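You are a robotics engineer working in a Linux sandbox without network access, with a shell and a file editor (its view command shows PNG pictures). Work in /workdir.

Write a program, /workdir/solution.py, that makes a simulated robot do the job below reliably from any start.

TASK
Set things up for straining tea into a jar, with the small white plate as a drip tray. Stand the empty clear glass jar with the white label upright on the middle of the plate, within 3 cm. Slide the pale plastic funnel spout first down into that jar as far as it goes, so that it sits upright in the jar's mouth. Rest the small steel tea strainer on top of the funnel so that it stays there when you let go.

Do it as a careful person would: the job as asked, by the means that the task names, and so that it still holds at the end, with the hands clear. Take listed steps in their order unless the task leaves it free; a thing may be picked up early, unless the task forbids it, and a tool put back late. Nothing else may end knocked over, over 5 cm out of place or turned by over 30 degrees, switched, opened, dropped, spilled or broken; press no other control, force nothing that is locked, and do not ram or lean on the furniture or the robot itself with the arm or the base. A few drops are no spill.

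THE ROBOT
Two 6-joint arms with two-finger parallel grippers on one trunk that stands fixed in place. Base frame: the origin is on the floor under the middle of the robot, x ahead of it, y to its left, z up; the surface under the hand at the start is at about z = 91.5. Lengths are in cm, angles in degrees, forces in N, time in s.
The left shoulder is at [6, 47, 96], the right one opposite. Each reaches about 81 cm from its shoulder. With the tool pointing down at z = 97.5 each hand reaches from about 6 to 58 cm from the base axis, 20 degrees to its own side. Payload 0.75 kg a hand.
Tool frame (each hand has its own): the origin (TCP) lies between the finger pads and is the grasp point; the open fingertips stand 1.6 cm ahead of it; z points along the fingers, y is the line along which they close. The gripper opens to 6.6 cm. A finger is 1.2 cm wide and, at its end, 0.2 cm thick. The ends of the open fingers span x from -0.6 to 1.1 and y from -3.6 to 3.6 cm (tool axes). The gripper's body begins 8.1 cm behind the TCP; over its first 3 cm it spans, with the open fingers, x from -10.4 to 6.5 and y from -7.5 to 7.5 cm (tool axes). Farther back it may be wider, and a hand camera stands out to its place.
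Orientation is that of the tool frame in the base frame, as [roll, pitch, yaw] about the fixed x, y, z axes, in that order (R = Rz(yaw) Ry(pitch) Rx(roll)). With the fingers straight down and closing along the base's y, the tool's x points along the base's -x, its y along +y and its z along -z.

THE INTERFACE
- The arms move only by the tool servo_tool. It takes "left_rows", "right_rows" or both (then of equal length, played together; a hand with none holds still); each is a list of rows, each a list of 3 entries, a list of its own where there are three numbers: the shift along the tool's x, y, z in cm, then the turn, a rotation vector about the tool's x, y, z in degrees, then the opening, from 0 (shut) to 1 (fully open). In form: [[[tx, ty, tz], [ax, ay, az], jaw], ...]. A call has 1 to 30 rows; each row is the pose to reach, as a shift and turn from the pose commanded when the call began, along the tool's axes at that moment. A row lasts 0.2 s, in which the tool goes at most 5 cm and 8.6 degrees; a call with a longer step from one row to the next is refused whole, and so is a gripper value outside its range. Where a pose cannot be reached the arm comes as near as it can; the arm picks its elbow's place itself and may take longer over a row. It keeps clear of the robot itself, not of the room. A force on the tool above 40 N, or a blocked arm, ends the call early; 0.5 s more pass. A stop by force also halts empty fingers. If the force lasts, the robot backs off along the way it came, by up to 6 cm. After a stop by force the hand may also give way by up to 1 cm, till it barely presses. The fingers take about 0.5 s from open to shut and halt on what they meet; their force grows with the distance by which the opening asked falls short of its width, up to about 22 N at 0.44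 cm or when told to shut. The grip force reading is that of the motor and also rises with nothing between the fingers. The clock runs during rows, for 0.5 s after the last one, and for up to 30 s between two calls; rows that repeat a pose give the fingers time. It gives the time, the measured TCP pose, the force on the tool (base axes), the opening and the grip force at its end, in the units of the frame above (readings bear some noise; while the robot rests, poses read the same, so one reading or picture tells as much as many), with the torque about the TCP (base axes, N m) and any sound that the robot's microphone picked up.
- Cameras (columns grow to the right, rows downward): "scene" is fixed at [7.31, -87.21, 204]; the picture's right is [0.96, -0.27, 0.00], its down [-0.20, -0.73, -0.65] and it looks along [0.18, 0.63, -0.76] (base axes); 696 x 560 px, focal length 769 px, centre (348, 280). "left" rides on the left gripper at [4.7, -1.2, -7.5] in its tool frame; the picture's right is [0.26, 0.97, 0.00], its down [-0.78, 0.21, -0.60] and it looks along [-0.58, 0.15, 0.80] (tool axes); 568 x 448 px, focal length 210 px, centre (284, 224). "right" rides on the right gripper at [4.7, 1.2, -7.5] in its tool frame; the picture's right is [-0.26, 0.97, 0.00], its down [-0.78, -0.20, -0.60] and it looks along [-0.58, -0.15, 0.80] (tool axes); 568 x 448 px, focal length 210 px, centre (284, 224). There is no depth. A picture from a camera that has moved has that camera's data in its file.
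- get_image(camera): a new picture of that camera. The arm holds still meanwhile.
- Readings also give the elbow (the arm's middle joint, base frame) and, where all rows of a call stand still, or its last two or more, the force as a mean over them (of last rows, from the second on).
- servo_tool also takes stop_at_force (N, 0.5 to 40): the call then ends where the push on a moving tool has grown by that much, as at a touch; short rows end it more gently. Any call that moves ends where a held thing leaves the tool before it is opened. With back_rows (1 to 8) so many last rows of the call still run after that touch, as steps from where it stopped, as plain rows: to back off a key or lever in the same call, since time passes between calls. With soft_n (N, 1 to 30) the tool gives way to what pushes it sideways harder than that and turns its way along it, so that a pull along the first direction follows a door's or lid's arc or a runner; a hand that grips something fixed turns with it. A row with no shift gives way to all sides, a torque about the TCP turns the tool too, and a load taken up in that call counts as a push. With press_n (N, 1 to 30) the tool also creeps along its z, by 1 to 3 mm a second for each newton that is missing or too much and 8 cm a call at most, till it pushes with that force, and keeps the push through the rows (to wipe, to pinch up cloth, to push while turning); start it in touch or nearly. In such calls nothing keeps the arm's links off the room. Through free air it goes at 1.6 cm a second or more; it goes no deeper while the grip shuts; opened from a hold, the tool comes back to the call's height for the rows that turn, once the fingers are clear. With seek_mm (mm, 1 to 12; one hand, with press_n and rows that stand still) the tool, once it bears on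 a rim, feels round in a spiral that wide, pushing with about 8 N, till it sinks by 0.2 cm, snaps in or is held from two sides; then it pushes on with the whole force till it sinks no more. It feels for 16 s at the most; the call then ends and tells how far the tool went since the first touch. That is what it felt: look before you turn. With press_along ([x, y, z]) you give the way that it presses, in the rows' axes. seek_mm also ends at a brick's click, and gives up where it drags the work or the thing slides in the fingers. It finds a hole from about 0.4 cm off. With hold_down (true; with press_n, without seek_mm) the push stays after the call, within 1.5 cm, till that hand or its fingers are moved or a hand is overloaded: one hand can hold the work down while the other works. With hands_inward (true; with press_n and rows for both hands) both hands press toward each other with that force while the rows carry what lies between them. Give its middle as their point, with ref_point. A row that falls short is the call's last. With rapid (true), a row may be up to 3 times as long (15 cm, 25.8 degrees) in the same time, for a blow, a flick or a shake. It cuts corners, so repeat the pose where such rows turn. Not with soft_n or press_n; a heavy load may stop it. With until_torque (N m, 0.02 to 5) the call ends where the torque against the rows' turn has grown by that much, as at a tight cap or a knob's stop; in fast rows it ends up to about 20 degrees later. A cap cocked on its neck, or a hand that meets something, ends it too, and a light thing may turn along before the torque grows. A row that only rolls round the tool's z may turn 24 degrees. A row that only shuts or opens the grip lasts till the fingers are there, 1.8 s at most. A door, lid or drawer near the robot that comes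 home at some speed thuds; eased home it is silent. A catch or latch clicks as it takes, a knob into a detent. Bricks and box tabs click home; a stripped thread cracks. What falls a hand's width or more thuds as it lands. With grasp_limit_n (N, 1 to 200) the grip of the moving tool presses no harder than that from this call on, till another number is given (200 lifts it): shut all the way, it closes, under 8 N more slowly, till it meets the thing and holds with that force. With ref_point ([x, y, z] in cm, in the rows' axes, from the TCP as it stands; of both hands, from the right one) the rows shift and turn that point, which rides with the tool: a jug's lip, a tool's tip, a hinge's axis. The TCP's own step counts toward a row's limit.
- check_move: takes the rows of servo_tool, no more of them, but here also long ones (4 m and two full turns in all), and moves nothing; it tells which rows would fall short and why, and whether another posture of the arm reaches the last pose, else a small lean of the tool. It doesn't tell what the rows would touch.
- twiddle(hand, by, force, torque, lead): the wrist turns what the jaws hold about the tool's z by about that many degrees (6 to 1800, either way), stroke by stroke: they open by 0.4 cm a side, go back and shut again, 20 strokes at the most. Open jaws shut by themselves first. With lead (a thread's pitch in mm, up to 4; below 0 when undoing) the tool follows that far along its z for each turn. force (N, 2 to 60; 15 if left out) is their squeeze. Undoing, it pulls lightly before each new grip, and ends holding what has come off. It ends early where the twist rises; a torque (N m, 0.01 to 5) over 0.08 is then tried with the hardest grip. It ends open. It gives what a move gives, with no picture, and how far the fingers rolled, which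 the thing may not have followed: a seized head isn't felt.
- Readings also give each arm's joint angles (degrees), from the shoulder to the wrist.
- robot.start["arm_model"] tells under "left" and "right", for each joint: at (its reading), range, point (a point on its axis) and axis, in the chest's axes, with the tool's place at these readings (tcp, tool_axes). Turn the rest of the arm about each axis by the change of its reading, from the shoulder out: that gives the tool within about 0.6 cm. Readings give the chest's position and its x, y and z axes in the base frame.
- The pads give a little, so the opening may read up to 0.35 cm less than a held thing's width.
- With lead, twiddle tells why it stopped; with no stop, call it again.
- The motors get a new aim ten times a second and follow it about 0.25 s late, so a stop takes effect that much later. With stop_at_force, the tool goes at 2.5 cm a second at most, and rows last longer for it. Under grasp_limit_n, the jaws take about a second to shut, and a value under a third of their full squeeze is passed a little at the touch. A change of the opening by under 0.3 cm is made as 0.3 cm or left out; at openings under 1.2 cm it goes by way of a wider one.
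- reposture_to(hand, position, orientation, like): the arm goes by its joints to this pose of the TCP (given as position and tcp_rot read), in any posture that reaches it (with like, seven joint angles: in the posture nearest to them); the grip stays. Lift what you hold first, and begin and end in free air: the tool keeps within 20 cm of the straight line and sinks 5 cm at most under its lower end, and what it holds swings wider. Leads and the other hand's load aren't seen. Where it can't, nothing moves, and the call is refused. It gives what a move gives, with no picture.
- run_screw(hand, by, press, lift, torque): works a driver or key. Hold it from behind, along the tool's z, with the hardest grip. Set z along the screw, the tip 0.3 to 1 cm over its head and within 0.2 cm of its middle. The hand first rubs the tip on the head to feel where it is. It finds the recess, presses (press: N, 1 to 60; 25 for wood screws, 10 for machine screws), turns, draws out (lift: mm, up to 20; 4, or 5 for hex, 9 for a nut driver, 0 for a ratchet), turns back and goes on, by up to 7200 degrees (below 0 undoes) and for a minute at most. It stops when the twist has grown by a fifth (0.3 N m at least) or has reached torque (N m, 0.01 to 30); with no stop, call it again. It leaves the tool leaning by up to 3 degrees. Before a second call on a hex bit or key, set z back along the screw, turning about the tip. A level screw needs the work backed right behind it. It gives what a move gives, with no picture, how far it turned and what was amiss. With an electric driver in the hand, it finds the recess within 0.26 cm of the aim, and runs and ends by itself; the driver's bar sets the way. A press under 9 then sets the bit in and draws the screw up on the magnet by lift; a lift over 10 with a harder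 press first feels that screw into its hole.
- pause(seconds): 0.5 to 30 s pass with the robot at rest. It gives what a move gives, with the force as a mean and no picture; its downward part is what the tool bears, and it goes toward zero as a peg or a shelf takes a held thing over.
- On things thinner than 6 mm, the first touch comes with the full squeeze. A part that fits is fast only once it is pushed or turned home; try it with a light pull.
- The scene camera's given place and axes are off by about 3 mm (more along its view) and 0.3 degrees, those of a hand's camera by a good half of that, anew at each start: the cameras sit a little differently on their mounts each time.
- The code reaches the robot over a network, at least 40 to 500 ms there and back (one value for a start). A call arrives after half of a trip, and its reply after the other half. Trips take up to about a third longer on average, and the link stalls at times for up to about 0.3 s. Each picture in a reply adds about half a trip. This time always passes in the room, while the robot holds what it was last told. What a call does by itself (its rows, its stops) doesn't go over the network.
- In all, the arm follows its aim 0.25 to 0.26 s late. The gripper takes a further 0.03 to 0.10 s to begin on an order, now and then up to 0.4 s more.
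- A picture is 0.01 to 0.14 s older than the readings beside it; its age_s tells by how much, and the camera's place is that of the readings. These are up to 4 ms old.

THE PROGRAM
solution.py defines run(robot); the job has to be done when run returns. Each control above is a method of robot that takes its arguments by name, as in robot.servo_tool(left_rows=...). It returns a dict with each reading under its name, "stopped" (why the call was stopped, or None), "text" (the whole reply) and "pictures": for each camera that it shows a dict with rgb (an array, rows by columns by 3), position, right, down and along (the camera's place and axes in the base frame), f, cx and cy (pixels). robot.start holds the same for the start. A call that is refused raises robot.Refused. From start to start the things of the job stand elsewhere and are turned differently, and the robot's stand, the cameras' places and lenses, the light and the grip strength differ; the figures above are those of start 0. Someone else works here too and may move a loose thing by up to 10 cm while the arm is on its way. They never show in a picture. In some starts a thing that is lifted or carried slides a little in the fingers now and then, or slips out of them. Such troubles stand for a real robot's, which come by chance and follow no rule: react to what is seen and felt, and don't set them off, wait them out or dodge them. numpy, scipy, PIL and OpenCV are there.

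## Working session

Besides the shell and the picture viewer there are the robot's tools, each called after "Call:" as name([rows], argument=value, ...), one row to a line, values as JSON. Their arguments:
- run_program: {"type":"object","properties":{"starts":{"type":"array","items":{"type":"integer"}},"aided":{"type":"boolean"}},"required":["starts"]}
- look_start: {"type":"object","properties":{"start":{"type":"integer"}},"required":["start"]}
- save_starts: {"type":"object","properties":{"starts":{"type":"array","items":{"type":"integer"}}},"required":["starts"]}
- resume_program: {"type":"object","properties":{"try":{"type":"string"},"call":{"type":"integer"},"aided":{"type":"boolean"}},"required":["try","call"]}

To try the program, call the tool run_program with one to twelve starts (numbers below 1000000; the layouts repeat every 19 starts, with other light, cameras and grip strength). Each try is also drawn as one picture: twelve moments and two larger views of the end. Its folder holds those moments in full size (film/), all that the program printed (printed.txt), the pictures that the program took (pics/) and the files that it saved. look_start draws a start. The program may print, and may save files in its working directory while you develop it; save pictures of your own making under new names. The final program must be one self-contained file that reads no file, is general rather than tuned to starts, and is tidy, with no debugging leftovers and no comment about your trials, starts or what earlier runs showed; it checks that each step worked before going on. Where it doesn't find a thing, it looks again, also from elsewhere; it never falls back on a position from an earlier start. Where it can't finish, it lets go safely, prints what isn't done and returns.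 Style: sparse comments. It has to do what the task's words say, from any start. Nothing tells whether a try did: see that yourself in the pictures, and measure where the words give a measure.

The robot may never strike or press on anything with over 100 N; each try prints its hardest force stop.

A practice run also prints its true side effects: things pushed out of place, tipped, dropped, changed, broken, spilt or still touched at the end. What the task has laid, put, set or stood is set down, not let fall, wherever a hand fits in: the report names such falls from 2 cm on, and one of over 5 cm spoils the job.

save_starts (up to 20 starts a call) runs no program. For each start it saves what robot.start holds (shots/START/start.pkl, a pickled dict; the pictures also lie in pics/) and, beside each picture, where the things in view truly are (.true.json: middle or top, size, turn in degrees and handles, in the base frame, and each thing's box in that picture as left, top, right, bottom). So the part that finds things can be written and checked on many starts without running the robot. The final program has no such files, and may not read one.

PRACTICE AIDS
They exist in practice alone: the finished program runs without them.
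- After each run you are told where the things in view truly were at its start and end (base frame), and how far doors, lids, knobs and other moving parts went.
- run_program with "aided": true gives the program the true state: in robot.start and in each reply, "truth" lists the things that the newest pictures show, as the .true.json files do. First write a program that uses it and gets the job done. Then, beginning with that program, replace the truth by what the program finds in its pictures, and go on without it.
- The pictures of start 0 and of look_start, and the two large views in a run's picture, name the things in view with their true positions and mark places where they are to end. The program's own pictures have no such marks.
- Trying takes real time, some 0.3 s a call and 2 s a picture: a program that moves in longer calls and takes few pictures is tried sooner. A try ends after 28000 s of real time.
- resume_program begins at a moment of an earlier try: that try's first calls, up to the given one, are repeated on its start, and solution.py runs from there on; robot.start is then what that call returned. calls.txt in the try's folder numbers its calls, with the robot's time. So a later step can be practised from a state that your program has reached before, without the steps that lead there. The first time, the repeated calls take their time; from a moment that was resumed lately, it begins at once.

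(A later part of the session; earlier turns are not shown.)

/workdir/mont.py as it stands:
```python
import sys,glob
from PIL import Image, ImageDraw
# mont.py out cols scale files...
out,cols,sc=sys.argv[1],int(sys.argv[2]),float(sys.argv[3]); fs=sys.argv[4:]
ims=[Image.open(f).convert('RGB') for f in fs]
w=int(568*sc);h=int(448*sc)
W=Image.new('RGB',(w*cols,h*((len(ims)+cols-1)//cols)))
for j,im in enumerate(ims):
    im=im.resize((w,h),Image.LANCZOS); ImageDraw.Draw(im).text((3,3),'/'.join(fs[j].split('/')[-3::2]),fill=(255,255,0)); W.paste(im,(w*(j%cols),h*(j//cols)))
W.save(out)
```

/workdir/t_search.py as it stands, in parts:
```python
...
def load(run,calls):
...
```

```bash
cd /workdir; cat src/x_log.py src/x_rec.py src/x_drop.py; cat runs/017_start1001/log.txt | cut -c1-220 | head -150
```

```text
import time as _time
_NAMES = {'plate': 'side plate', 'jar': 'glass jar', 'funnel': 'funnel', 'strainer': 'tea strainer'}
_TR, _REC = {}, [None]
def _truths():
    for n, k, r in _REC[0].log[_truths.at:]:
        for t in r.get('truth', []):
            if 'centre' in t: _TR[t['name']] = t
    _truths.at = len(_REC[0].log)
_truths.at = 0
def _vs(th):
    if th.pose is None: return 'none'
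    _truths(); t = _TR.get(_NAMES[th.name]); X = th.pose
    c = apply(X, {'plate': [0, 0, 1], 'jar': [0, 0, 5.7], 'funnel': [0, 0, -6.8], 'strainer': [-4.88, 0, -.08]}[th.name])
    s = f"{th.name} {X[:3,3]} yaw {bearing(X[:3,0]):.0f} up {np.degrees(X[:2,2]).round(0)} ask {th.askew:.0f}"
    if t: s += f" | d {c - t['centre']} yaw {t['yaw']} tilt {t['tilt']}"
    return s
def _wrap(cls, name, after):
    f = getattr(cls, name)
    def g(self, *a, **k):
        t0 = _time.process_time()
        try: r = f(self, *a, **k)
        except Mishap as e:
            if not getattr(e, 'said', 0): say('!! MISHAP in', name, e); e.said = 1
            raise
        after(self, r, _time.process_time() - t0, *a, **k); return r
    setattr(cls, name, g)
_refine, _locate, _S = refine, locate_camera, []
def refine(shape, views, frame, *a, **k):
    r = _refine(shape, views, frame, *a, **k); _S.append((round(float(r[1]), 2), np.array([shape.support(v, r[0][None], .1)[0] for v in views]))); return r
def locate_camera(view, *a):
    view.agree = _locate(view, *a); return view.agree
def _n(): return len(_REC[0].log) - 1
def _search(s, r, dt, th, views, *a, **k):
    b = sorted(_S, key=lambda x: -x[0]); _S.clear(); say(f'  search {r}', [x[0] for x in b[:6]], b[0][1], _vs(th), f'{dt:.0f}s')
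def _follow(s, r, dt, th, views, *a, **k):
    say(f'  follow {r}', *_S[-1], _vs(th)); _S.clear()
def _inhand(s, r, dt, hold, views, *a):
    say(f'  in_hand {r}', *_S[-2], _S[-1][0], _vs(hold.thing)); _S.clear()
_wrap(Eyes, 'in_hand', _inhand); _wrap(Eyes, 'search', _search); _wrap(Eyes, 'follow', _follow)
_wrap(Eyes, 'hand', lambda s, r, dt, arm: say(f'  pic {_n()} {arm.side} {r.agree}', arm.error))
def _go(arm, r, dt, *g, **k):
    rp = arm.reply; s = arm.side
    say(f"go {_n()} {s} t{rp['time']} n{len(g)}", arm.tool[:3, 3], 'err', arm.tool[:3, 3] - g[-1][:3, 3], f'slack {arm.slack(g[-1]):.1f}', 'F', np.round(rp[s + '_ft_force']), 'o', arm.opening, rp['stopped'] or '', rp.get('sound') or '')
_wrap(Arm, 'go', _go)
_wrap(Arm, 'grip', lambda arm, r, dt, jaw, **k: say('GRIP', _n(), arm.side, jaw, arm.opening, arm.reply[arm.side + '_grip_force']))
_wrap(Job, 'best_grip', lambda s, r, dt, th, *a, **k: say('PLAN', th.name, r[0].side, r[1][:3, 3], 'z', (th.pose @ r[1])[:3, 2], f'{dt:.0f}s'))
for _m in ('move', 'confirm', 'take', 'put', 'find', 'check_both', 'review', 'advance', 'put_back'): _wrap(Job, _m, lambda *a, **k: None)
_run = run
def run(robot):
    robot = _REC[0] = Rec(robot)
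    try: _run(robot)
    finally:
        robot.save(); _truths()
        for n in _NAMES.values():
            if n in _TR: say('END', n, _TR[n]['centre'], _TR[n]['tilt'])
        if _TR: print('tilts', [_TR[n]['tilt'] for n in _NAMES.values() if n in _TR])


import pickle
class Rec:
    def __init__(self, robot):
        self._r = robot; self.start = robot.start; self.Refused = robot.Refused; self.log = [('start', {}, robot.start)]
    def __getattr__(self, n):
        f = getattr(self._r, n)
        def g(**k):
            r = f(**k); self.log.append((n, k, r)); return r
        return g
    def save(self):
        out = []
        for n, k, r in self.log:
            r = dict(r); r['pictures'] = {c: {a: b for a, b in p.items() if a != 'rgb'} for c, p in r.get('pictures', {}).items()}
            out.append((n, k, r))
        pickle.dump(out, open('log.pkl', 'wb'))
def truth(r, name):
    for t in r['truth']:
        if t['name'] == name and 'centre' in t: return t
def rep(tag, arm, goal=None):
    r = arm.reply; s = arm.side
    e = '' if goal is None else f"err {np.round(arm.tool[:3,3]-goal[:3,3],2)} {np.round(turn_of(arm.tool[:3,:3]@goal[:3,:3].T),1)} slack {arm.slack(goal):.1f}"
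    say(tag, s, r['time'], r[s+'_position'], e, 'F', r[s+'_ft_force'], 'open', r[s+'_opening'], r[s+'_grip_force'], r['stopped'], [ (k,v) for k,v in r.items() if 'sound' in k or 'hear' in k])

_LOG = []
def say(*a):
    _LOG.append(' '.join(str(x) for x in a)); open('log.txt', 'w').write('\n'.join(_LOG) + '\n')
np.set_printoptions(precision=2, suppress=True, linewidth=200)


import os as _os
_START = int(_os.getcwd().rsplit('start', 1)[1]) if 'start' in _os.path.basename(_os.getcwd()) else 0
_SC, _FR = _START // 1000, (_START % 1000) // 100
_JOB, _FIRED = [None], []
_init = Job.__init__
def _i(self, robot): _init(self, robot); _JOB[0] = self
Job.__init__ = _i
if _SC == 1:
    _ways = Strainer.ways
    def _w(self, top, arm):
        for c, w in _ways(self, top, arm):
            yield c, (w if self.laid else w[:2] + [w[2] @ pose([-0.75, 0, 0.25])])
    Strainer.ways = _w
_play = Arm.play
def _p(self, path, touching=False, **k):
    j = _JOB[0]; h = j and j.hold
    name = {2: 'jar', 3: 'funnel', 4: 'strainer'}.get(_SC)
    if h and h.arm is self and h.thing.name == name and not _FIRED and np.linalg.norm((path[-1] - self.tool)[:2, 3]) > 7:
        _FIRED.append(1)
        d = np.array([np.linalg.norm((p - path[0])[:2, 3]) for p in path]); n = max(int(np.argmax(d >= d[-1] * _FR / 9 - 1e-6)), 1)
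        _play(self, path[:n + 1]); say('DROP', name, _FR, self.tool[:3, 3])
        self.jaw = .6; _play(self, [self.tool] * 3); self.jaw = 0; _play(self, [self.tool] * 4)
        return False
    return _play(self, path, touching, **k)
Arm.play = _p
go 1 left t2.9 n1 [ 17.87  60.02 109.39] err [-0.13  0.02 -0.61] slack 5.7 F [ 2. -2.  8.] o 6.6  
go 2 right t5.5 n1 [ 17.9  -59.98 109.85] err [-0.1   0.02 -0.15] slack 5.8 F [ 8. -7.  7.] o 6.6  
  search True [0.46, 0.05, 0.01, -0.01, -0.02] [0.46] plate [42.18  0.76 91.14] yaw 0 up [0. 0.] ask 0 | d [1.18 0.76 0.14] yaw -90.0 tilt 0 0s
go 5 left t9.7 n1 [ 31.66  30.68 116.01] err [-0.34  0.03  0.15] slack 6.5 F [ -9.   8. -13.] o 6.6  
  pic 6 left 138 [ 0.52 -0.84 -1.39  1.39  1.    0.24]
go 7 left t12.0 n1 [ 37.27  20.09 115.9 ] err [ 0.09 -0.05  0.05] slack 5.4 F [-12.  13. -16.] o 6.6  
  pic 8 left 155 [ 0.34 -0.83 -1.46  1.36  0.85  0.33]
go 9 left t14.4 n1 [ 33.26   9.75 115.44] err [-0.01  0.01 -0.05] slack 3.3 F [ -8.  15. -12.] o 6.6  
  pic 10 left 158 [ 0.18 -0.89 -1.45  1.3   0.78  0.3 ]
go 11 left t19.5 n1 [ 18.33  59.71 109.25] err [ 0.33 -0.29 -0.75] slack 5.5 F [-4. -9. -8.] o 6.6  
go 12 right t23.2 n1 [ 32.07 -28.71 115.29] err [ 0.03  0.53 -0.57] slack 6.5 F [-8. -8. -9.] o 6.6  
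  pic 13 right 127 [ 1.66  0.55  0.38  0.78  0.76 -0.22]
go 14 right t25.7 n1 [ 37.28 -18.47 115.66] err [ 0.07  0.21 -0.19] slack 4.8 F [-12. -12. -13.] o 6.6  
  pic 15 right 132 [ 1.79  0.51  0.4   0.8   0.63 -0.42]
go 16 right t28.0 n1 [ 33.09  -8.55 115.5 ] err [-0.23 -0.27 -0.  ] slack 2.4 F [ -9. -16. -12.] o 6.6  
  pic 17 right 109 [ 1.02  0.97  0.59  0.8   0.78 -0.09]
go 18 right t33.3 n1 [ 18.39 -59.36 109.5 ] err [ 0.39  0.64 -0.5 ] slack 6.0 F [-4.  6. -8.] o 6.6  
  search True [4.2, 3.98, 0.06, -0.1, -0.14, -0.17] [0.55 0.6  0.84 0.33 0.63 0.82 0.44] plate [42.17  0.87 90.91] yaw 0 up [-1.  1.] ask 2 | d [ 1.15  0.89 -0.09] yaw -90.0 tilt 0 5s
  search True [1.07, 0.3, 0.24, 0.11, 0.06] [0.14 0.29 0.31 0.   0.   0.1  0.23] jar [48.34 20.52 91.27] yaw -4 up [0. 0.] ask 0 | d [1.24 1.02 0.27] yaw -91.0 tilt 0 5s
  search True [2.72, 2.72, 2.72, -0.15, -0.32] [0.   0.   0.25 0.65 0.72 0.68 0.42] funnel [ 47.01 -17.24 105.9 ] yaw 0 up [-0. -1.] ask 1 | d [1.05 0.87 0.1 ] yaw -90.0 tilt 0 4s
  search True [1.78, 1.78, 0.32, 0.32, 0.27] [0.45 0.52 0.34 0.   0.15 0.02 0.31] strainer [38.22 32.39 94.78] yaw 76 up [ -4. -14.] ask 0 | d [1.05 0.93 0.08] yaw 76.0 tilt 0 6s
go 20 left t58.1 n1 [ 46.74  23.51 114.98] err [-0.06  0.08 -0.41] slack 1.4 F [-24.  13. -19.] o 6.6  
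  pic 21 left 123 [ 0.15 -0.51 -1.36  1.62  1.01  0.24]
  search True [0.75, 0.74, 0.0, -0.03, -0.11, -0.14] [0.48 0.26] jar [48.65 20.54 91.06] yaw -4 up [-1.  1.] ask 2 | d [1.42 1.14 0.06] yaw -91.0 tilt 0 1s
PLAN jar left [-3.4   0.15 11.1 ] z [-0.24 -0.5  -0.83] 0s
go 23 left t63.4 n1 [ 47.19  23.66 110.  ] err [ 0.03  0.05 -0.12] slack 4.2 F [-22.   5. -11.] o 6.6  
  pic 24 left 58 [ 0.09 -0.83 -0.77  1.52  1.   -0.02]
  search True [0.73, 0.69, 0.69, 0.02, -0.04, -0.08] [0.47 0.26] jar [48.63 20.29 91.13] yaw -4 up [-1.  2.] ask 3 | d [1.4  1.02 0.13] yaw -91.0 tilt 0 2s
  follow True 0.47 [0.47] jar [48.64 20.28 91.13] yaw -4 up [-1.  2.] ask 3 | d [1.4  1.02 0.12] yaw -91.0 tilt 0
go 27 left t68.6 n1 [ 45.95  21.21 106.1 ] err [-0.03 -0.01 -0.1 ] slack 6.4 F [-1.  1. -9.] o 2.81  
  pic 28 left 50 [ 0.16 -0.99 -0.93  1.49  1.03 -0.  ]
  search True [0.57, 0.55, 0.53, 0.1, 0.03, 0.0] [0.34 0.23] jar [48.72 20.34 91.3 ] yaw -2 up [-2.  2.] ask 3 | d [1.44 1.02 0.29] yaw -91.0 tilt 0 2s
  follow True 0.34 [0.34] jar [48.73 20.34 91.3 ] yaw -2 up [-2.  2.] ask 3 | d [1.44 1.01 0.29] yaw -91.0 tilt 0
go 30 left t74.0 n2 [ 44.89  20.84 102.45] err [-0.08 -0.12  0.18] slack 9.3 F [21. -8.  4.] o 2.81  
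go 31 left t75.0 n1 [ 44.89  20.89 102.35] err [-0.08 -0.07  0.08] slack 9.3 F [10. -4.  1.] o 2.81  
GRIP 32 left 0 0.39 33.2
go 33 left t77.9 n1 [ 44.97  20.99 105.35] err [ 0.07  0.08 -0.31] slack 7.8 F [ -2.  -0. -13.] o 0.39  
  pic 34 left 52 [ 0.21 -1.   -0.88  1.46  1.05 -0.02]
  in_hand True 0.2 [0.2] 0.19 jar [47.97 20.46 94.06] yaw -10 up [ 1. -1.] ask 2 | d [1.29 0.83 0.06] yaw -92.0 tilt 0
go 35 right t84.9 n1 [ 33.42 -11.03 114.43] err [-0.22 -0.62 -0.42] slack 9.9 F [-8. -9. -7.] o 6.6  
go 36 left t89.0 n1 [ 38.76   1.88 105.29] err [-0.13  0.17  0.09] slack 3.4 F [-19.  21. -10.] o 0.39  
  pic 37 left 29 [-0.18 -1.04 -1.18  1.39  1.03  0.13]
  in_hand True 0.3 [0.3] 0.3 jar [42.23  1.3  94.51] yaw -3 up [-2.  1.] ask 2 | d [1.14 1.16 0.41] yaw -92.0 tilt 3
  pic 38 right 122 [ 1.15  0.81  0.05  1.    0.78 -0.05]
  in_hand True 0.74 [0.3  0.09 0.35] 0.74 jar [42.32  1.18 94.09] yaw -2 up [-2.  1.] ask 3 | d [ 1.19  1.09 -0.11] yaw -92.0 tilt 3
  follow True 1.25 [0.37 0.51 0.37] plate [42.18  0.87 90.91] yaw 0 up [-1.  1.] ask 2 | d [ 1.16  0.89 -0.09] yaw -90.0 tilt 0
go 40 left t96.9 n2 [ 39.06   1.05 103.08] err [ 0.07 -0.19  0.38] slack 3.7 F [ 20. -18.  10.] o 0.39  
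GRIP 41 left 0.42 2.78 0.1
go 42 left t99.9 n1 [ 40.15   1.45 108.7 ] err [ 0.   -0.13 -0.25] slack 1.5 F [-22.  21. -14.] o 2.78  
go 43 left t102.6 n1 [ 33.42  12.3  114.51] err [-0.04  0.3  -0.34] slack 10.0 F [ 10. -12.  10.] o 6.6  
  pic 44 left 129 [ 0.43 -1.39 -1.39  1.2   0.95  0.26]
  pic 45 right 135 [ 1.14  0.84  0.05  1.01  0.79 -0.05]
  follow True 1.68 [0.75 0.5  0.43] plate [42.17  0.96 90.97] yaw -0 up [-1.  0.] ask 1 | d [ 1.15  0.96 -0.03] yaw -90.0 tilt 0
  follow True 1.13 [0.26 0.38 0.49] jar [42.27  0.44 91.7 ] yaw -3 up [1. 0.] ask 1 | d [1.23 0.88 0.1 ] yaw -91.0 tilt 0
go 47 left t111.3 n1 [ 18.26  60.69 109.62] err [ 0.26  0.69 -0.38] slack 5.3 F [-4. -9. -9.] o 6.6  
go 48 right t114.5 n1 [ 38.88 -17.87 122.72] err [-0.14  0.19 -0.04] slack 2.2 F [-11. -13. -17.] o 6.6  
  pic 49 right 104 [ 1.43  0.2   0.92  0.65  0.54 -0.58]
  search True [1.18, 1.18, 1.18, 0.87, 0.16, -0.01] [0.78 0.41] funnel [ 46.82 -17.18 105.86] yaw 0 up [-1. -0.] ask 1 | d [0.94 0.88 0.06] yaw -90.0 tilt 0 1s
PLAN funnel right [-4.28 -1.56 -0.45] z [ 0.27  0.29 -0.92] 0s
go 51 right t122.2 n1 [ 39.93 -20.76 113.15] err [ 0.09 -0.09 -0.5 ] slack 9.5 F [12. 10.  8.] o 6.6  
  pic 52 right 101 [1.5  0.29 0.03 0.93 0.91 0.05]
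  search True [1.11, 1.11, 1.11, 0.01, -0.08, -0.13] [0.75 0.35] funnel [ 46.9  -17.37 106.24] yaw 0 up [1. 2.] ask 2 | d [0.79 0.41 0.44] yaw -90.0 tilt 0 1s
  follow True 0.76 [0.76] funnel [ 46.89 -17.41 106.27] yaw 0 up [1. 2.] ask 2 | d [0.74 0.4  0.48] yaw -90.0 tilt 0
go 54 right t126.3 n1 [ 41.39 -19.42 110.22] err [ 0.04 -0.06  0.27] slack 10.4 F [ 1. -1.  7.] o 3.29  
  pic 55 right 57 [ 1.51  0.4  -0.15  0.99  0.9   0.05]
  search True [1.09, 1.08, 1.05, 1.05, 1.05, -0.08] [0.79 0.29] funnel [ 46.97 -17.36 106.22] yaw 0 up [1. 1.] ask 2 | d [0.87 0.48 0.42] yaw -90.0 tilt 0 2s
  follow True 0.79 [0.79] funnel [ 46.97 -17.36 106.22] yaw 0 up [1. 1.] ask 2 | d [0.85 0.49 0.42] yaw -90.0 tilt 0
go 57 right t131.4 n2 [ 42.57 -18.91 106.  ] err [-0.11  0.02  0.12] slack 12.1 F [0. 1. 6.] o 3.29  
go 58 right t132.4 n1 [ 42.76 -18.94 105.81] err [ 0.08 -0.01 -0.07] slack 12.1 F [0. 1. 6.] o 3.29  
GRIP 59 right 0 0.46 33.0
go 60 right t136.5 n1 [ 42.88 -19.02 115.83] err [ 0.07 -0.1   0.25] slack 5.7 F [-12. -10. -13.] o 0.41  
  pic 61 right 69 [1.5  0.4  0.3  0.99 0.86 0.11]
  in_hand True 0.51 [0.51] 0.47 funnel [ 47.59 -18.05 116.53] yaw -6 up [-2. -5.] ask 6 | d [1.17 0.66 0.17] yaw -100.0 tilt 8
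go 62 left t143.8 n1 [ 33.3   12.34 114.3 ] err [-0.14  0.26 -0.56] slack 9.8 F [-10.  10.  -9.] o 6.6  
go 64 right t148.8 n3 [ 36.98  -3.81 116.3 ] err [ 0.17  0.36 -0.82] slack 1.4 F [12. 17. 13.] o 0.35  
  pic 65 right 13 [1.5  0.4  0.3  0.99 0.86 0.11]
  in_hand True 0.27 [0.27] 0.3 funnel [ 40.89  -1.32 117.09] yaw 13 up [-10.  -5.] ask 11 | d [ 1.8  -0.06 -0.18] yaw -79.0 tilt 15
  pic 66 left 127 [ 0.44 -1.38 -1.39  1.19  0.97  0.26]
  in_hand True 0.93 [0.86 0.08] 0.92 funnel [ 40.24  -0.58 117.47] yaw 16 up [-15.  -1.] ask 15 | d [1.74 0.24 0.32] yaw -79.0 tilt 15
  follow True 0.76 [0.29 0.47] jar [42.28  0.45 91.7 ] yaw 2 up [1. 1.] ask 1 | d [1.24 0.9  0.1 ] yaw -91.0 tilt 0
go 68 right t158.7 n3 [ 38.15  -1.7  108.72] err [-0.07 -0.03  0.24] slack 2.1 F [-14. -19. -11.] o 0.35  
  pic 69 right 9 [1.5  0.4  0.3  0.99 0.86 0.11]
  in_hand True 0.29 [0.29] 0.2 funnel [ 42.47  -0.52 108.25] yaw -6 up [ 2. -2.] ask 3 | d [ 1.3  -0.55 -0.54] yaw -98.0 tilt 15
  pic 70 left 110 [ 0.44 -1.37 -1.39  1.19  0.96  0.25]
  in_hand True 1.11 [0.93 0.17] 1.11 funnel [ 42.41  -0.13 108.77] yaw -5 up [  3. -13.] ask 13 | d [1.13 0.99 0.15] yaw -98.0 tilt 15
  follow True 0.41 [0.12 0.29] jar [42.36  0.51 91.82] yaw -9 up [1. 0.] ask 1 | d [1.33 0.94 0.22] yaw -91.0 tilt 0
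go 72 right t167.3 n2 [ 38.42  -1.44 108.66] err [ 0.   -0.04  1.98] slack -0.0 F [-5. -8. -1.] o 0.35  
!! MISHAP in move the right arm fell short
go 74 right t172.4 n1 [ 43.   -19.47 116.53] err [ 0.11 -0.13  0.13] slack 1.6 F [ 1.  1. -8.] o 0.35  
go 75 right t176.7 n1 [ 42.79 -19.17 106.2 ] err [-0.1   0.17 -0.2 ] slack 7.9 F [16. 12.  6.] o 0.3  
GRIP 76 right 0.5 3.29 0.0
go 77 right t179.7 n1 [ 41.72 -19.13 112.2 ] err [-0.05 -0.12  0.72] slack 5.3 F [-12. -11. -10.] o 3.29  
go 78 right t184.3 n1 [ 33.57 -10.38 114.23] err [-0.08 -0.05 -0.63] slack 10.0 F [10. 12.  8.] o 6.6  
  pic 79 left 124 [ 0.46 -1.35 -1.4   1.2   0.95  0.25]
  pic 80 right 134 [ 1.16  0.77  0.02  1.02  0.81 -0.1 ]
  follow True 1.77 [0.73 0.45 0.59] plate [42.18  0.95 90.96] yaw -0 up [-1.  0.] ask 1 | d [ 1.16  0.96 -0.04] yaw -90.0 tilt 0
  follow False -0.64 [-0.24 -0.27 -0.12] jar [42.36  0.51 91.82] yaw -9 up [1. 0.] ask 1 | d [0.83 8.64 0.62] yaw -94.0 tilt 76
go 82 right t193.2 n1 [ 17.98 -60.45 109.5 ] err [-0.02 -0.45 -0.5 ] slack 6.0 F [-3.  7. -7.] o 6.6  
go 83 left t195.7 n1 [ 41.41   8.31 112.99] err [ 0.11 -0.18 -0.23] slack 2.5 F [-19.  17. -17.] o 6.6  
  pic 84 left 77 [-0.05 -1.19 -1.13  1.33  0.95  0.2 ]
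go 85 left t199.1 n1 [ 35.26   4.19 113.46] err [-0.01  0.01  0.24] slack 2.5 F [-10.  22. -16.] o 6.6  
  pic 86 left 175 [ 0.39 -1.03 -1.58  1.19  0.73  0.3 ]
  search False [0.51, 0.42, 0.39, 0.35, 0.32, 0.31] [0.1  0.33 0.08] jar [42.36  0.51 91.82] yaw -9 up [1. 0.] ask 1 | d [0.83 8.64 0.62] yaw -94.0 tilt 76 3s
go 88 left t205.8 n1 [ 31.66  30.97 115.48] err [-0.23  0.1  -0.19] slack 6.5 F [10. -8.  9.] o 6.6  
  pic 89 left 142 [ 0.45 -0.79 -1.37  1.45  0.94  0.25]
go 90 left t208.2 n1 [ 37.2   20.3  115.58] err [ 0.14 -0.05 -0.1 ] slack 5.7 F [-13.  15. -16.] o 6.6  
  pic 91 left 168 [ 0.37 -0.66 -1.45  1.41  0.85  0.29]
go 92 left t210.8 n1 [ 33.11   9.8  115.13] err [-0.04 -0.17 -0.19] slack 3.6 F [-10.  18. -16.] o 6.6  
  pic 93 left 172 [ 0.23 -0.97 -1.42  1.25  0.75  0.29]
go 94 left t216.0 n1 [ 17.89  59.48 109.35] err [-0.11 -0.52 -0.65] slack 5.4 F [-5. -8. -8.] o 6.6  
go 95 right t219.8 n1 [ 32.   -29.33 115.44] err [ 0.07 -0.29 -0.23] slack 6.6 F [ -7.  -8. -10.] o 6.6  
  pic 96 right 118 [ 1.61  0.61  0.45  0.8   0.73 -0.17]
go 97 right t222.2 n1 [ 37.05 -18.54 115.7 ] err [-0.06 -0.07  0.02] slack 4.9 F [-10. -11. -11.] o 6.6  
  pic 98 right 122 [ 1.45  0.58  0.44  0.81  0.74 -0.22]
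go 99 right t224.6 n1 [ 33.26  -7.84 115.38] err [0.04 0.23 0.07] slack 2.7 F [ -9. -17. -13.] o 6.6  
  pic 100 right 109 [ 1.08  0.96  0.65  0.82  0.73 -0.13]
go 101 right t230.1 n1 [ 18.13 -59.76 109.07] err [ 0.13  0.24 -0.93] slack 6.0 F [-3.  6. -7.] o 6.6  
  search True [1.05, 0.59, 0.57, 0.57, 0.36, 0.25] [-0.01  0.39  0.23  0.04  0.24  0.32 -0.16] jar [56.7   5.96 95.76] yaw -142 up [ 51. -25.] ask 97 | d [20.21 11.62 -1.82] yaw -94.0 tilt 76 15s
go 103 left t251.8 n1 [ 53.74  23.52 119.71] err [ 0.15  0.21 -0.68] slack 1.2 F [-26.   7. -20.] o 6.6  
  pic 104 left 61 [ 0.52 -1.15 -0.73  1.49  1.05  0.3 ]
  search False [0.45, 0.34, 0.31, 0.31, 0.27, 0.26] [0.14 0.32] jar [56.7   5.96 95.76] yaw -142 up [ 51. -25.] ask 97 | d [20.21 11.62 -1.82] yaw -94.0 tilt 76 2s
go 106 left t257.8 n1 [ 49.44   6.33 109.7 ] err [-0.21 -0.06  0.03] slack 2.9 F [-16.  22. -13.] o 6.6  
  pic 107 left 83 [ 0.72 -0.8  -1.83  1.23  0.81  0.31]
  search False [0.17, 0.14, 0.13, 0.13, 0.13, 0.12] [-0.04  0.05  0.16] jar [56.7   5.96 95.76] yaw -142 up [ 51. -25.] ask 97 | d [20.21 11.62 -1.82] yaw -94.0 tilt 76 5s
go 109 left t266.1 n1 [ 31.67  30.88 115.59] err [-0.21  0.01 -0.09] slack 6.6 F [10. -9.  9.] o 6.6  
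  pic 110 left 142 [ 0.48 -0.73 -1.37  1.43  0.96  0.23]
go 111 left t268.6 n1 [ 37.31  20.39 115.64] err [ 0.24  0.04 -0.03] slack 5.7 F [-12.  13. -16.] o 6.6  
  pic 112 left 165 [ 0.37 -0.75 -1.4   1.39  0.86  0.34]
go 113 left t271.1 n1 [ 32.73   9.95 115.21] err [-0.42 -0.01 -0.11] slack 3.7 F [ -9.  18. -14.] o 6.6  
  pic 114 left 165 [ 0.24 -0.94 -1.41  1.25  0.73  0.3 ]
go 115 left t276.4 n1 [ 18.24  59.32 109.22] err [ 0.24 -0.68 -0.78] slack 5.5 F [-4. -8. -8.] o 6.6  
go 116 right t280.2 n1 [ 31.81 -29.16 115.28] err [-0.12 -0.12 -0.4 ] slack 6.6 F [-8. -8. -9.] o 6.6  
  pic 117 right 112 [ 1.66  0.67  0.45  0.8   0.7  -0.16]
go 118 right t282.7 n1 [ 36.98 -18.59 115.8 ] err [-0.13 -0.12  0.13] slack 4.9 F [-11. -12. -13.] o 6.6  
  pic 119 right 125 [ 1.85  0.41  0.52  0.8   0.59 -0.44]
go 120 right t285.2 n1 [ 33.1   -8.17 115.48] err [-0.12 -0.1   0.16] slack 2.3 F [ -7. -13.  -9.] o 6.6  
  pic 121 right 111 [ 1.16  0.92  0.67  0.84  0.69 -0.18]
go 122 right t290.6 n1 [ 18.12 -59.77 109.3 ] err [ 0.12  0.23 -0.7 ] slack 5.9 F [-4.  6. -8.] o 6.6  
  search True [0.95, 0.94, 0.88, 0.73, 0.57, 0.34] [-0.    0.38  0.23 -0.    0.25  0.26 -0.16] jar [58.64  6.61 98.05] yaw 179 up [ 42. -30.] ask 115 | d [21.26 11.72 -1.25] yaw -94.0 tilt 76 16s
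!! MISHAP in best_grip the jar is out of reach
go 124 left t313.4 n1 [ 53.56  25.68 118.64] err [-0.1   0.37 -0.47] slack 3.9 F [-22.   4. -16.] o 6.6  
  pic 125 left 41 [ 0.65 -1.21 -0.67  1.48  1.04  0.08]
  search True [0.6, 0.44, 0.39, 0.35, 0.3, 0.24] [0.44 0.16] jar [41.91 -1.96 95.84] yaw -122 up [  7. -56.] ask 79 | d [1.05 0.6  0.06] yaw -94.0 tilt 76 1s
!! MISHAP in best_grip the jar is out of reach
go 127 left t321.9 n1 [ 18.17  59.89 109.66] err [ 0.17 -0.11 -0.34] slack 5.2 F [ 1. -1.  4.] o 6.6  
go 128 right t326.1 n1 [ 36.79  -9.41 114.2 ] err [ 0.38 -0.25 -0.55] slack 3.3 F [-10. -16. -13.] o 6.6  
  pic 129 right 137 [ 0.98  1.08  0.28  0.89  0.75 -0.11]
  search False [0.36, 0.22, 0.21, 0.21, 0.21, 0.2] [0.3  0.07] jar [41.91 -1.96 95.84] yaw -122 up [  7. -56.] ask 79 | d [1.05 0.6  0.06] yaw -94.0 tilt 76 3s
go 131 right t332.8 n1 [ 40.98 -11.72 115.31] err [-0.14  0.18  0.06] slack 1.3 F [-17. -14. -16.] o 6.6  
  pic 132 right 116 [ 1.38  0.38  0.51  0.9   0.85 -0.05]
```

```bash
cd /workdir; ls runs/017_start1001 runs/017_start1001/film; cat runs/017_start1001/printed.txt; cat t_calls.py t_tr.py t_pic.py
```

```text
runs/017_start1001:
calls.txt
film
film.png
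log.pkl
log.txt
pics
printed.txt
solution.py

runs/017_start1001/film:
00_0s.png
01_12s.png
02_59s.png
03_85s.png
04_103s.png
05_122s.png
06_160s.png
07_186s.png
08_222s.png
09_259s.png
10_334s.png
11_358s.png
Trying again: the right arm fell short.
Trying again: the jar is out of reach.
Trying again: the jar is out of reach.
Trying again: the jar is out of reach.
Stopping: the jar is out of reach.
Not done: the jar does not stand on the middle of the plate.
Not done: the funnel does not sit upright in the jar.
Not done: the strainer does not rest on the upright funnel.
tilts [0, 76, 15, 0]
import pickle, sys, numpy as np
from scipy.spatial.transform import Rotation as R
np.set_printoptions(precision=2, suppress=True, linewidth=200)
L=pickle.load(open(sys.argv[1]+'/log.pkl','rb')); a,b=int(sys.argv[2]),int(sys.argv[3])
for i in range(a,b+1):
    n,k,r=L[i]
    if n!='servo_tool': print(i,n,k); continue
    s='left' if 'left_rows' in k else 'right'; rows=k[s+'_rows']
    p=[x[2] for x in L[:i] if s+'_position' in x[2]][-1]
    Rm=R.from_euler('xyz',p[s+'_tcp_rot'],degrees=True).as_matrix()
    cmd=Rm@np.array(rows[-1][0]); got=np.array(r[s+'_position'])-p[s+'_position']
    print(i,s,len(rows),'cmd',cmd,'got',got,'pos',r[s+'_position'],'J',r[s+'_joint angles'],'F',r[s+'_ft_force'], r['text'][:0])
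import pickle, sys, numpy as np
L=pickle.load(open(sys.argv[1]+'/log.pkl','rb')); a,b=int(sys.argv[2]),int(sys.argv[3]); names=sys.argv[4:]
last={}
for i,(n,k,r) in enumerate(L):
    for t in r.get('truth',[]):
        if 'centre' in t and any(x in t['name'] for x in names):
            s=(t['centre'],t['yaw'],t['tilt'],t.get('foot_top_z'))
            if last.get(t['name'])!=s and a<=i<=b: print(i,n,r.get('time'),t['name'],*s)
            last[t['name']]=s
import sys, dev, pickle, glob, os, subprocess
run=sys.argv[1]; L=pickle.load(open(run+'/log.pkl','rb'))
fs=[f for f in sorted(glob.glob(run+'/pics/*.png')) if not os.path.basename(f).startswith('000')]
idx=[i for i,(n,k,r) in enumerate(L) if n!='start' and r['pictures']]
m=dict(zip(idx,fs))
subprocess.run(['python3','mont.py','pics/m.png',sys.argv[2],sys.argv[3]]+[m[int(a)] for a in sys.argv[4:]])
```

```bash
cd /workdir; python3 t_calls.py runs/017_start1001 62 78; python3 t_tr.py runs/017_start1001 58 80 jar funnel; python3 - <<'E'
import pickle
L=pickle.load(open('runs/017_start1001/log.pkl','rb'))
for i in (67,68,72,73,74): print(i,L[i][2]['text'][:900],'\n')
E
```

```text
62 left 25 cmd [ 15.36 -48.63   5.17] got [ 14.96 -48.53   4.47] pos [32.1, 11.39, 114.04] J [55.0, -7.6, 0.0, 91.6, -3.2, 57.7, 5.6] F [-9.8, 10.5, -8.9] 
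63 right 16 cmd [-6.07 14.9   1.23] got [-5.87 14.91  1.03] pos [36.1, -5.03, 116.87] J [54.2, 21.8, 0.0, 41.4, 0.3, 92.7, -79.4] F [-3.9, -5.2, -1.5] 
64 right 2 cmd [-0.46 -0.12  0.44] got [-0.11  0.36 -0.68] pos [35.99, -4.67, 116.19] J [54.3, 21.8, 0.0, 42.9, 1.0, 91.5, -79.7] F [11.9, 16.6, 12.7] 
65 get_image {'camera': 'right'}
66 get_image {'camera': 'left'}
67 get_image {'camera': 'scene'}
68 right 23 cmd [ 1.49  2.34 -8.82] got [ 1.17  2.11 -7.58] pos [37.16, -2.56, 108.61] J [52.0, 28.1, 0.0, 46.8, 8.0, 87.9, -63.1] F [-13.9, -19.2, -11.2] 
69 get_image {'camera': 'right'}
70 get_image {'camera': 'left'}
71 get_image {'camera': 'scene'}
72 right 19 cmd [ 0.05  0.11 -1.19] got [ 0.27  0.26 -0.06] pos [37.43, -2.3, 108.55] J [54.9, 45.1, 0.0, 14.3, -0.2, 110.9, -67.1] F [-5.0, -8.4, -1.4] 
73 right 17 cmd [  4.26 -18.16   8.53] got [  4.59 -17.62   6.94] pos [42.02, -19.92, 115.49] J [36.5, 20.1, 0.0, 43.8, 1.0, 109.7, -85.9] F [0.7, 2.6, -7.0] 
74 right 2 cmd [-0.07 -0.33  0.87] got [-0.01 -0.41  0.93] pos [42.01, -20.33, 116.42] J [36.2, 19.5, 0.0, 42.8, 0.8, 110.2, -86.0] F [1.2, 1.3, -7.6] 
75 right 18 cmd [ -0.39   0.22 -10.73] got [ -0.21   0.3  -10.33] pos [41.8, -20.03, 106.09] J [36.7, 12.6, 0.0, 73.7, 0.5, 86.4, -86.0] F [16.3, 11.5, 6.4] 
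76 right 3 cmd [-0.04  0.19 -0.47] got [-0.1   0.08 -0.13] pos [41.7, -19.95, 105.96] J [37.0, 12.5, 0.0, 74.1, 0.2, 86.1, -85.8] F [5.1, 2.5, -1.7] 
77 right 6 cmd [-0.66  0.29  5.23] got [-0.97 -0.04  6.13] pos [40.73, -19.99, 112.09] J [37.8, 12.3, 0.0, 62.6, 0.1, 96.9, -85.1] F [-11.6, -11.2, -10.0] 
78 right 19 cmd [-8.42  8.32  3.11] got [-8.15  8.75  2.03] pos [32.58, -11.24, 114.12] J [54.3, -6.9, 0.0, 90.6, -2.6, 57.9, 1.7] F [9.9, 11.5, 7.6] 
59 servo_tool 133.9 funnel [46.6, -18.2, 99.3] -99.0 6 [91.8, 106.7]
60 servo_tool 136.5 funnel [46.7, -18.1, 109.6] -100.0 8 [102.0, 117.2]
62 servo_tool 143.8 funnel [46.8, -18.1, 109.7] -100.0 8 [102.0, 117.3]
63 servo_tool 147.8 funnel [40.5, -1.1, 111.3] -79.0 15 [103.0, 119.6]
64 servo_tool 148.8 funnel [40.3, -0.7, 110.6] -79.0 15 [102.3, 118.9]
68 servo_tool 158.7 funnel [40.9, 0.3, 102.0] -98.0 15 [93.8, 110.2]
70 get_image None funnel [40.9, 0.4, 102.0] -98.0 15 [93.9, 110.2]
72 servo_tool 167.3 funnel [41.3, -0.3, 101.6] -92.0 3 [94.5, 108.8]
73 servo_tool 171.4 glass jar [41.4, -9.1, 97.2] -80.0 72 [91.3, 103.1]
73 servo_tool 171.4 funnel [45.8, -18.2, 108.5] -91.0 2 [101.5, 115.5]
74 servo_tool 172.4 glass jar [41.4, -8.1, 96.9] -87.0 76 [91.4, 102.5]
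74 servo_tool 172.4 funnel [45.9, -18.6, 109.5] -92.0 1 [102.5, 116.4]
75 servo_tool 176.7 glass jar [41.6, -8.1, 96.9] -94.0 76 [91.2, 102.6]
75 servo_tool 176.7 funnel [45.7, -18.0, 99.2] -92.0 3 [92.0, 106.3]
76 servo_tool 177.9 funnel [45.9, -19.2, 98.9] -106.0 15 [90.8, 107.1]
77 servo_tool 179.7 funnel [45.9, -19.2, 98.9] -106.0 15 [90.8, 107.0]
67 taken 

68 time: 158.7
left_position: [32.27, 11.26, 114.29]
left_tcp_rot: [-179.5, 38.9, 130.2]
left_ft_force: [-4.2, 3.2, -2.3]
left_wrist_torque: [0.15, 0.06, 0.06]
left_opening: 6.6
left_grip_force: 0.1
left_joint angles: [54.8, -7.4, 0.0, 91.1, -3.1, 57.6, 5.6]
left_elbow: [7.21, 45.29, 126.5]
right_position: [37.16, -2.56, 108.61]
right_tcp_rot: [-167.9, 14.8, -62.5]
right_ft_force: [-13.9, -19.2, -11.2]
right_wrist_torque: [0.29, -0.13, -0.01]
right_opening: 0.35
right_grip_force: 33.0
right_joint angles: [52.0, 28.1, 0.0, 46.8, 8.0, 87.9, -63.1]
right_elbow: [17.9, -31.69, 119.7]
right joints allow a turn about the tool's z of: [230.0, -110.0]
chest position: [-0.0, 0.01, 96.01]
chest axes: [[1.0, 0.0, 0.0], [0.0, 1.0, 0.0], [0.0, 0.0, 1.0]] 

72 time: 167.3
left_position: [32.32, 11.23, 114.28]
left_tcp_rot: [-179.4, 38.9, 130.3]
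left_ft_force: [-2.7, 3.0, -0.2]
left_wrist_torque: [0.11, 0.08, 0.03]
left_opening: 6.6
left_grip_force: 0.0
left_joint angles: [54.8, -7.3, 0.0, 91.0, -3.1, 57.6, 5.6]
left_elbow: [7.21, 45.29, 126.5]
right_position: [37.43, -2.3, 108.55]
right_tcp_rot: [-171.0, 3.7, -57.8]
right_ft_force: [-5.0, -8.4, -1.4]
right_wrist_torque: [0.27, -0.05, -0.02]
right_opening: 0.35
right_grip_force: 33.0
right_joint angles: [54.9, 45.1, 0.0, 14.3, -0.2, 110.9, -67.1]
right_elbow: [20.59, -26.2, 113.02]
right hand out of reach, approached as far as the arm can: row 14 (row 14: the arm is stretched; short by 0.4 cm and 1.0 degrees)
right joints allow a turn about the tool's z of: [240.0, -100.0]
chest position: [-0.0, 0.01, 96.01]
chest axes: [[1.0, 0.0, 0.0], [0.0, 1.0, 0.0], [0.0, 0.0, 1.0]] 

73 time: 171.4
left_position: [32.34, 11.21, 114.27]
left_tcp_rot: [-179.4, 38.9, 130.3]
left_ft_force: [-1.7, 1.9, -0.4]
left_wrist_torque: [0.07, 0.02, 0.0]
left_opening: 6.6
left_grip_force: 0.1
left_joint angles: [54.8, -7.3, 0.0, 91.0, -3.1, 57.6, 5.6]
left_elbow: [7.21, 45.29, 126.5]
right_position: [42.02, -19.92, 115.49]
right_tcp_rot: [-173.7, 1.4, -57.1]
right_ft_force: [0.7, 2.6, -7.0]
right_wrist_torque: [0.32, -0.2, -0.01]
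right_opening: 0.35
right_grip_force: 33.0
right_joint angles: [36.5, 20.1, 0.0, 43.8, 1.0, 109.7, -85.9]
right_elbow: [18.82, -37.51, 122.09]
right joints allow a turn about the tool's z of: [260.0, -80.0]
chest position: [-0.0, 0.01, 96.01]
chest axes: [[1.0, 0.0, 0.0], [0.0, 1.0, 0.0], [0.0, 0.0, 1.0]] 

74 time: 172.4
left_position: [32.34, 11.21, 114.26]
left_tcp_rot: [-179.4, 38.9, 130.3]
left_ft_force: [-3.1, 2.8, -0.6]
left_wrist_torque: [0.05, 0.01, 0.02]
left_opening: 6.6
left_grip_force: 0.1
left_joint angles: [54.8, -7.3, 0.0, 91.0, -3.1, 57.6, 5.6]
left_elbow: [7.21, 45.29, 126.5]
right_position: [42.01, -20.33, 116.42]
right_tcp_rot: [-172.6, 1.3, -57.5]
right_ft_force: [1.2, 1.3, -7.6]
right_wrist_torque: [0.22, -0.15, 0.01]
right_opening: 0.35
right_grip_force: 32.9
right_joint angles: [36.2, 19.5, 0.0, 42.8, 0.8, 110.2, -86.0]
right_elbow: [18.6, -37.79, 122.3]
right joints allow a turn about the tool's z of: [260.0, -90.0]
chest position: [-0.0, 0.01, 96.01]
chest axes: [[1.0, 0.0, 0.0], [0.0, 1.0, 0.0], [0.0, 0.0, 1.0]] 
```

```bash
cd /workdir; python3 t_pic.py runs/017_start1001 3 0.9 61 65 66 69 70 71; grep -n -i -E "mishap|DROP|fell" runs/017_start3604/log.txt runs/017_start4605/log.txt runs/017_start3303/log.txt
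```

```text
runs/017_start3604/log.txt:75:DROP funnel 6 [ 36.67  -9.04 117.03]
runs/017_start3604/log.txt:77:!! MISHAP in move the funnel slipped
runs/017_start3604/log.txt:93:!! MISHAP in move the right arm fell short
runs/017_start3604/log.txt:116:!! MISHAP in confirm the funnel is not where it was
runs/017_start3604/log.txt:164:!! MISHAP in check_both the jar is not where it was
runs/017_start3604/log.txt:217:!! MISHAP in best_grip the jar is out of reach
runs/017_start3604/log.txt:239:!! MISHAP in best_grip the jar is out of reach
runs/017_start3604/log.txt:261:!! MISHAP in best_grip the jar is out of reach
runs/017_start3604/log.txt:283:!! MISHAP in best_grip the jar is out of reach
runs/017_start4605/log.txt:42:!! MISHAP in move the jar slipped
runs/017_start4605/log.txt:148:DROP strainer 6 [ 39.77  16.82 110.9 ]
runs/017_start4605/log.txt:150:!! MISHAP in move the strainer slipped
runs/017_start4605/log.txt:164:!! MISHAP in best_grip the funnel is out of reach
runs/017_start4605/log.txt:175:!! MISHAP in best_grip the funnel is out of reach
runs/017_start4605/log.txt:186:!! MISHAP in best_grip the funnel is out of reach
runs/017_start4605/log.txt:197:!! MISHAP in best_grip the funnel is out of reach
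runs/017_start3303/log.txt:75:DROP funnel 3 [ 35.93  -9.66 116.7 ]
runs/017_start3303/log.txt:77:!! MISHAP in move the funnel slipped
runs/017_start3303/log.txt:113:!! MISHAP in put the funnel needs a new grip
runs/017_start3303/log.txt:116:!! MISHAP in move the right arm fell short
runs/017_start3303/log.txt:145:!! MISHAP in put the funnel needs a new grip
runs/017_start3303/log.txt:147:!! MISHAP in move the right arm fell short
```

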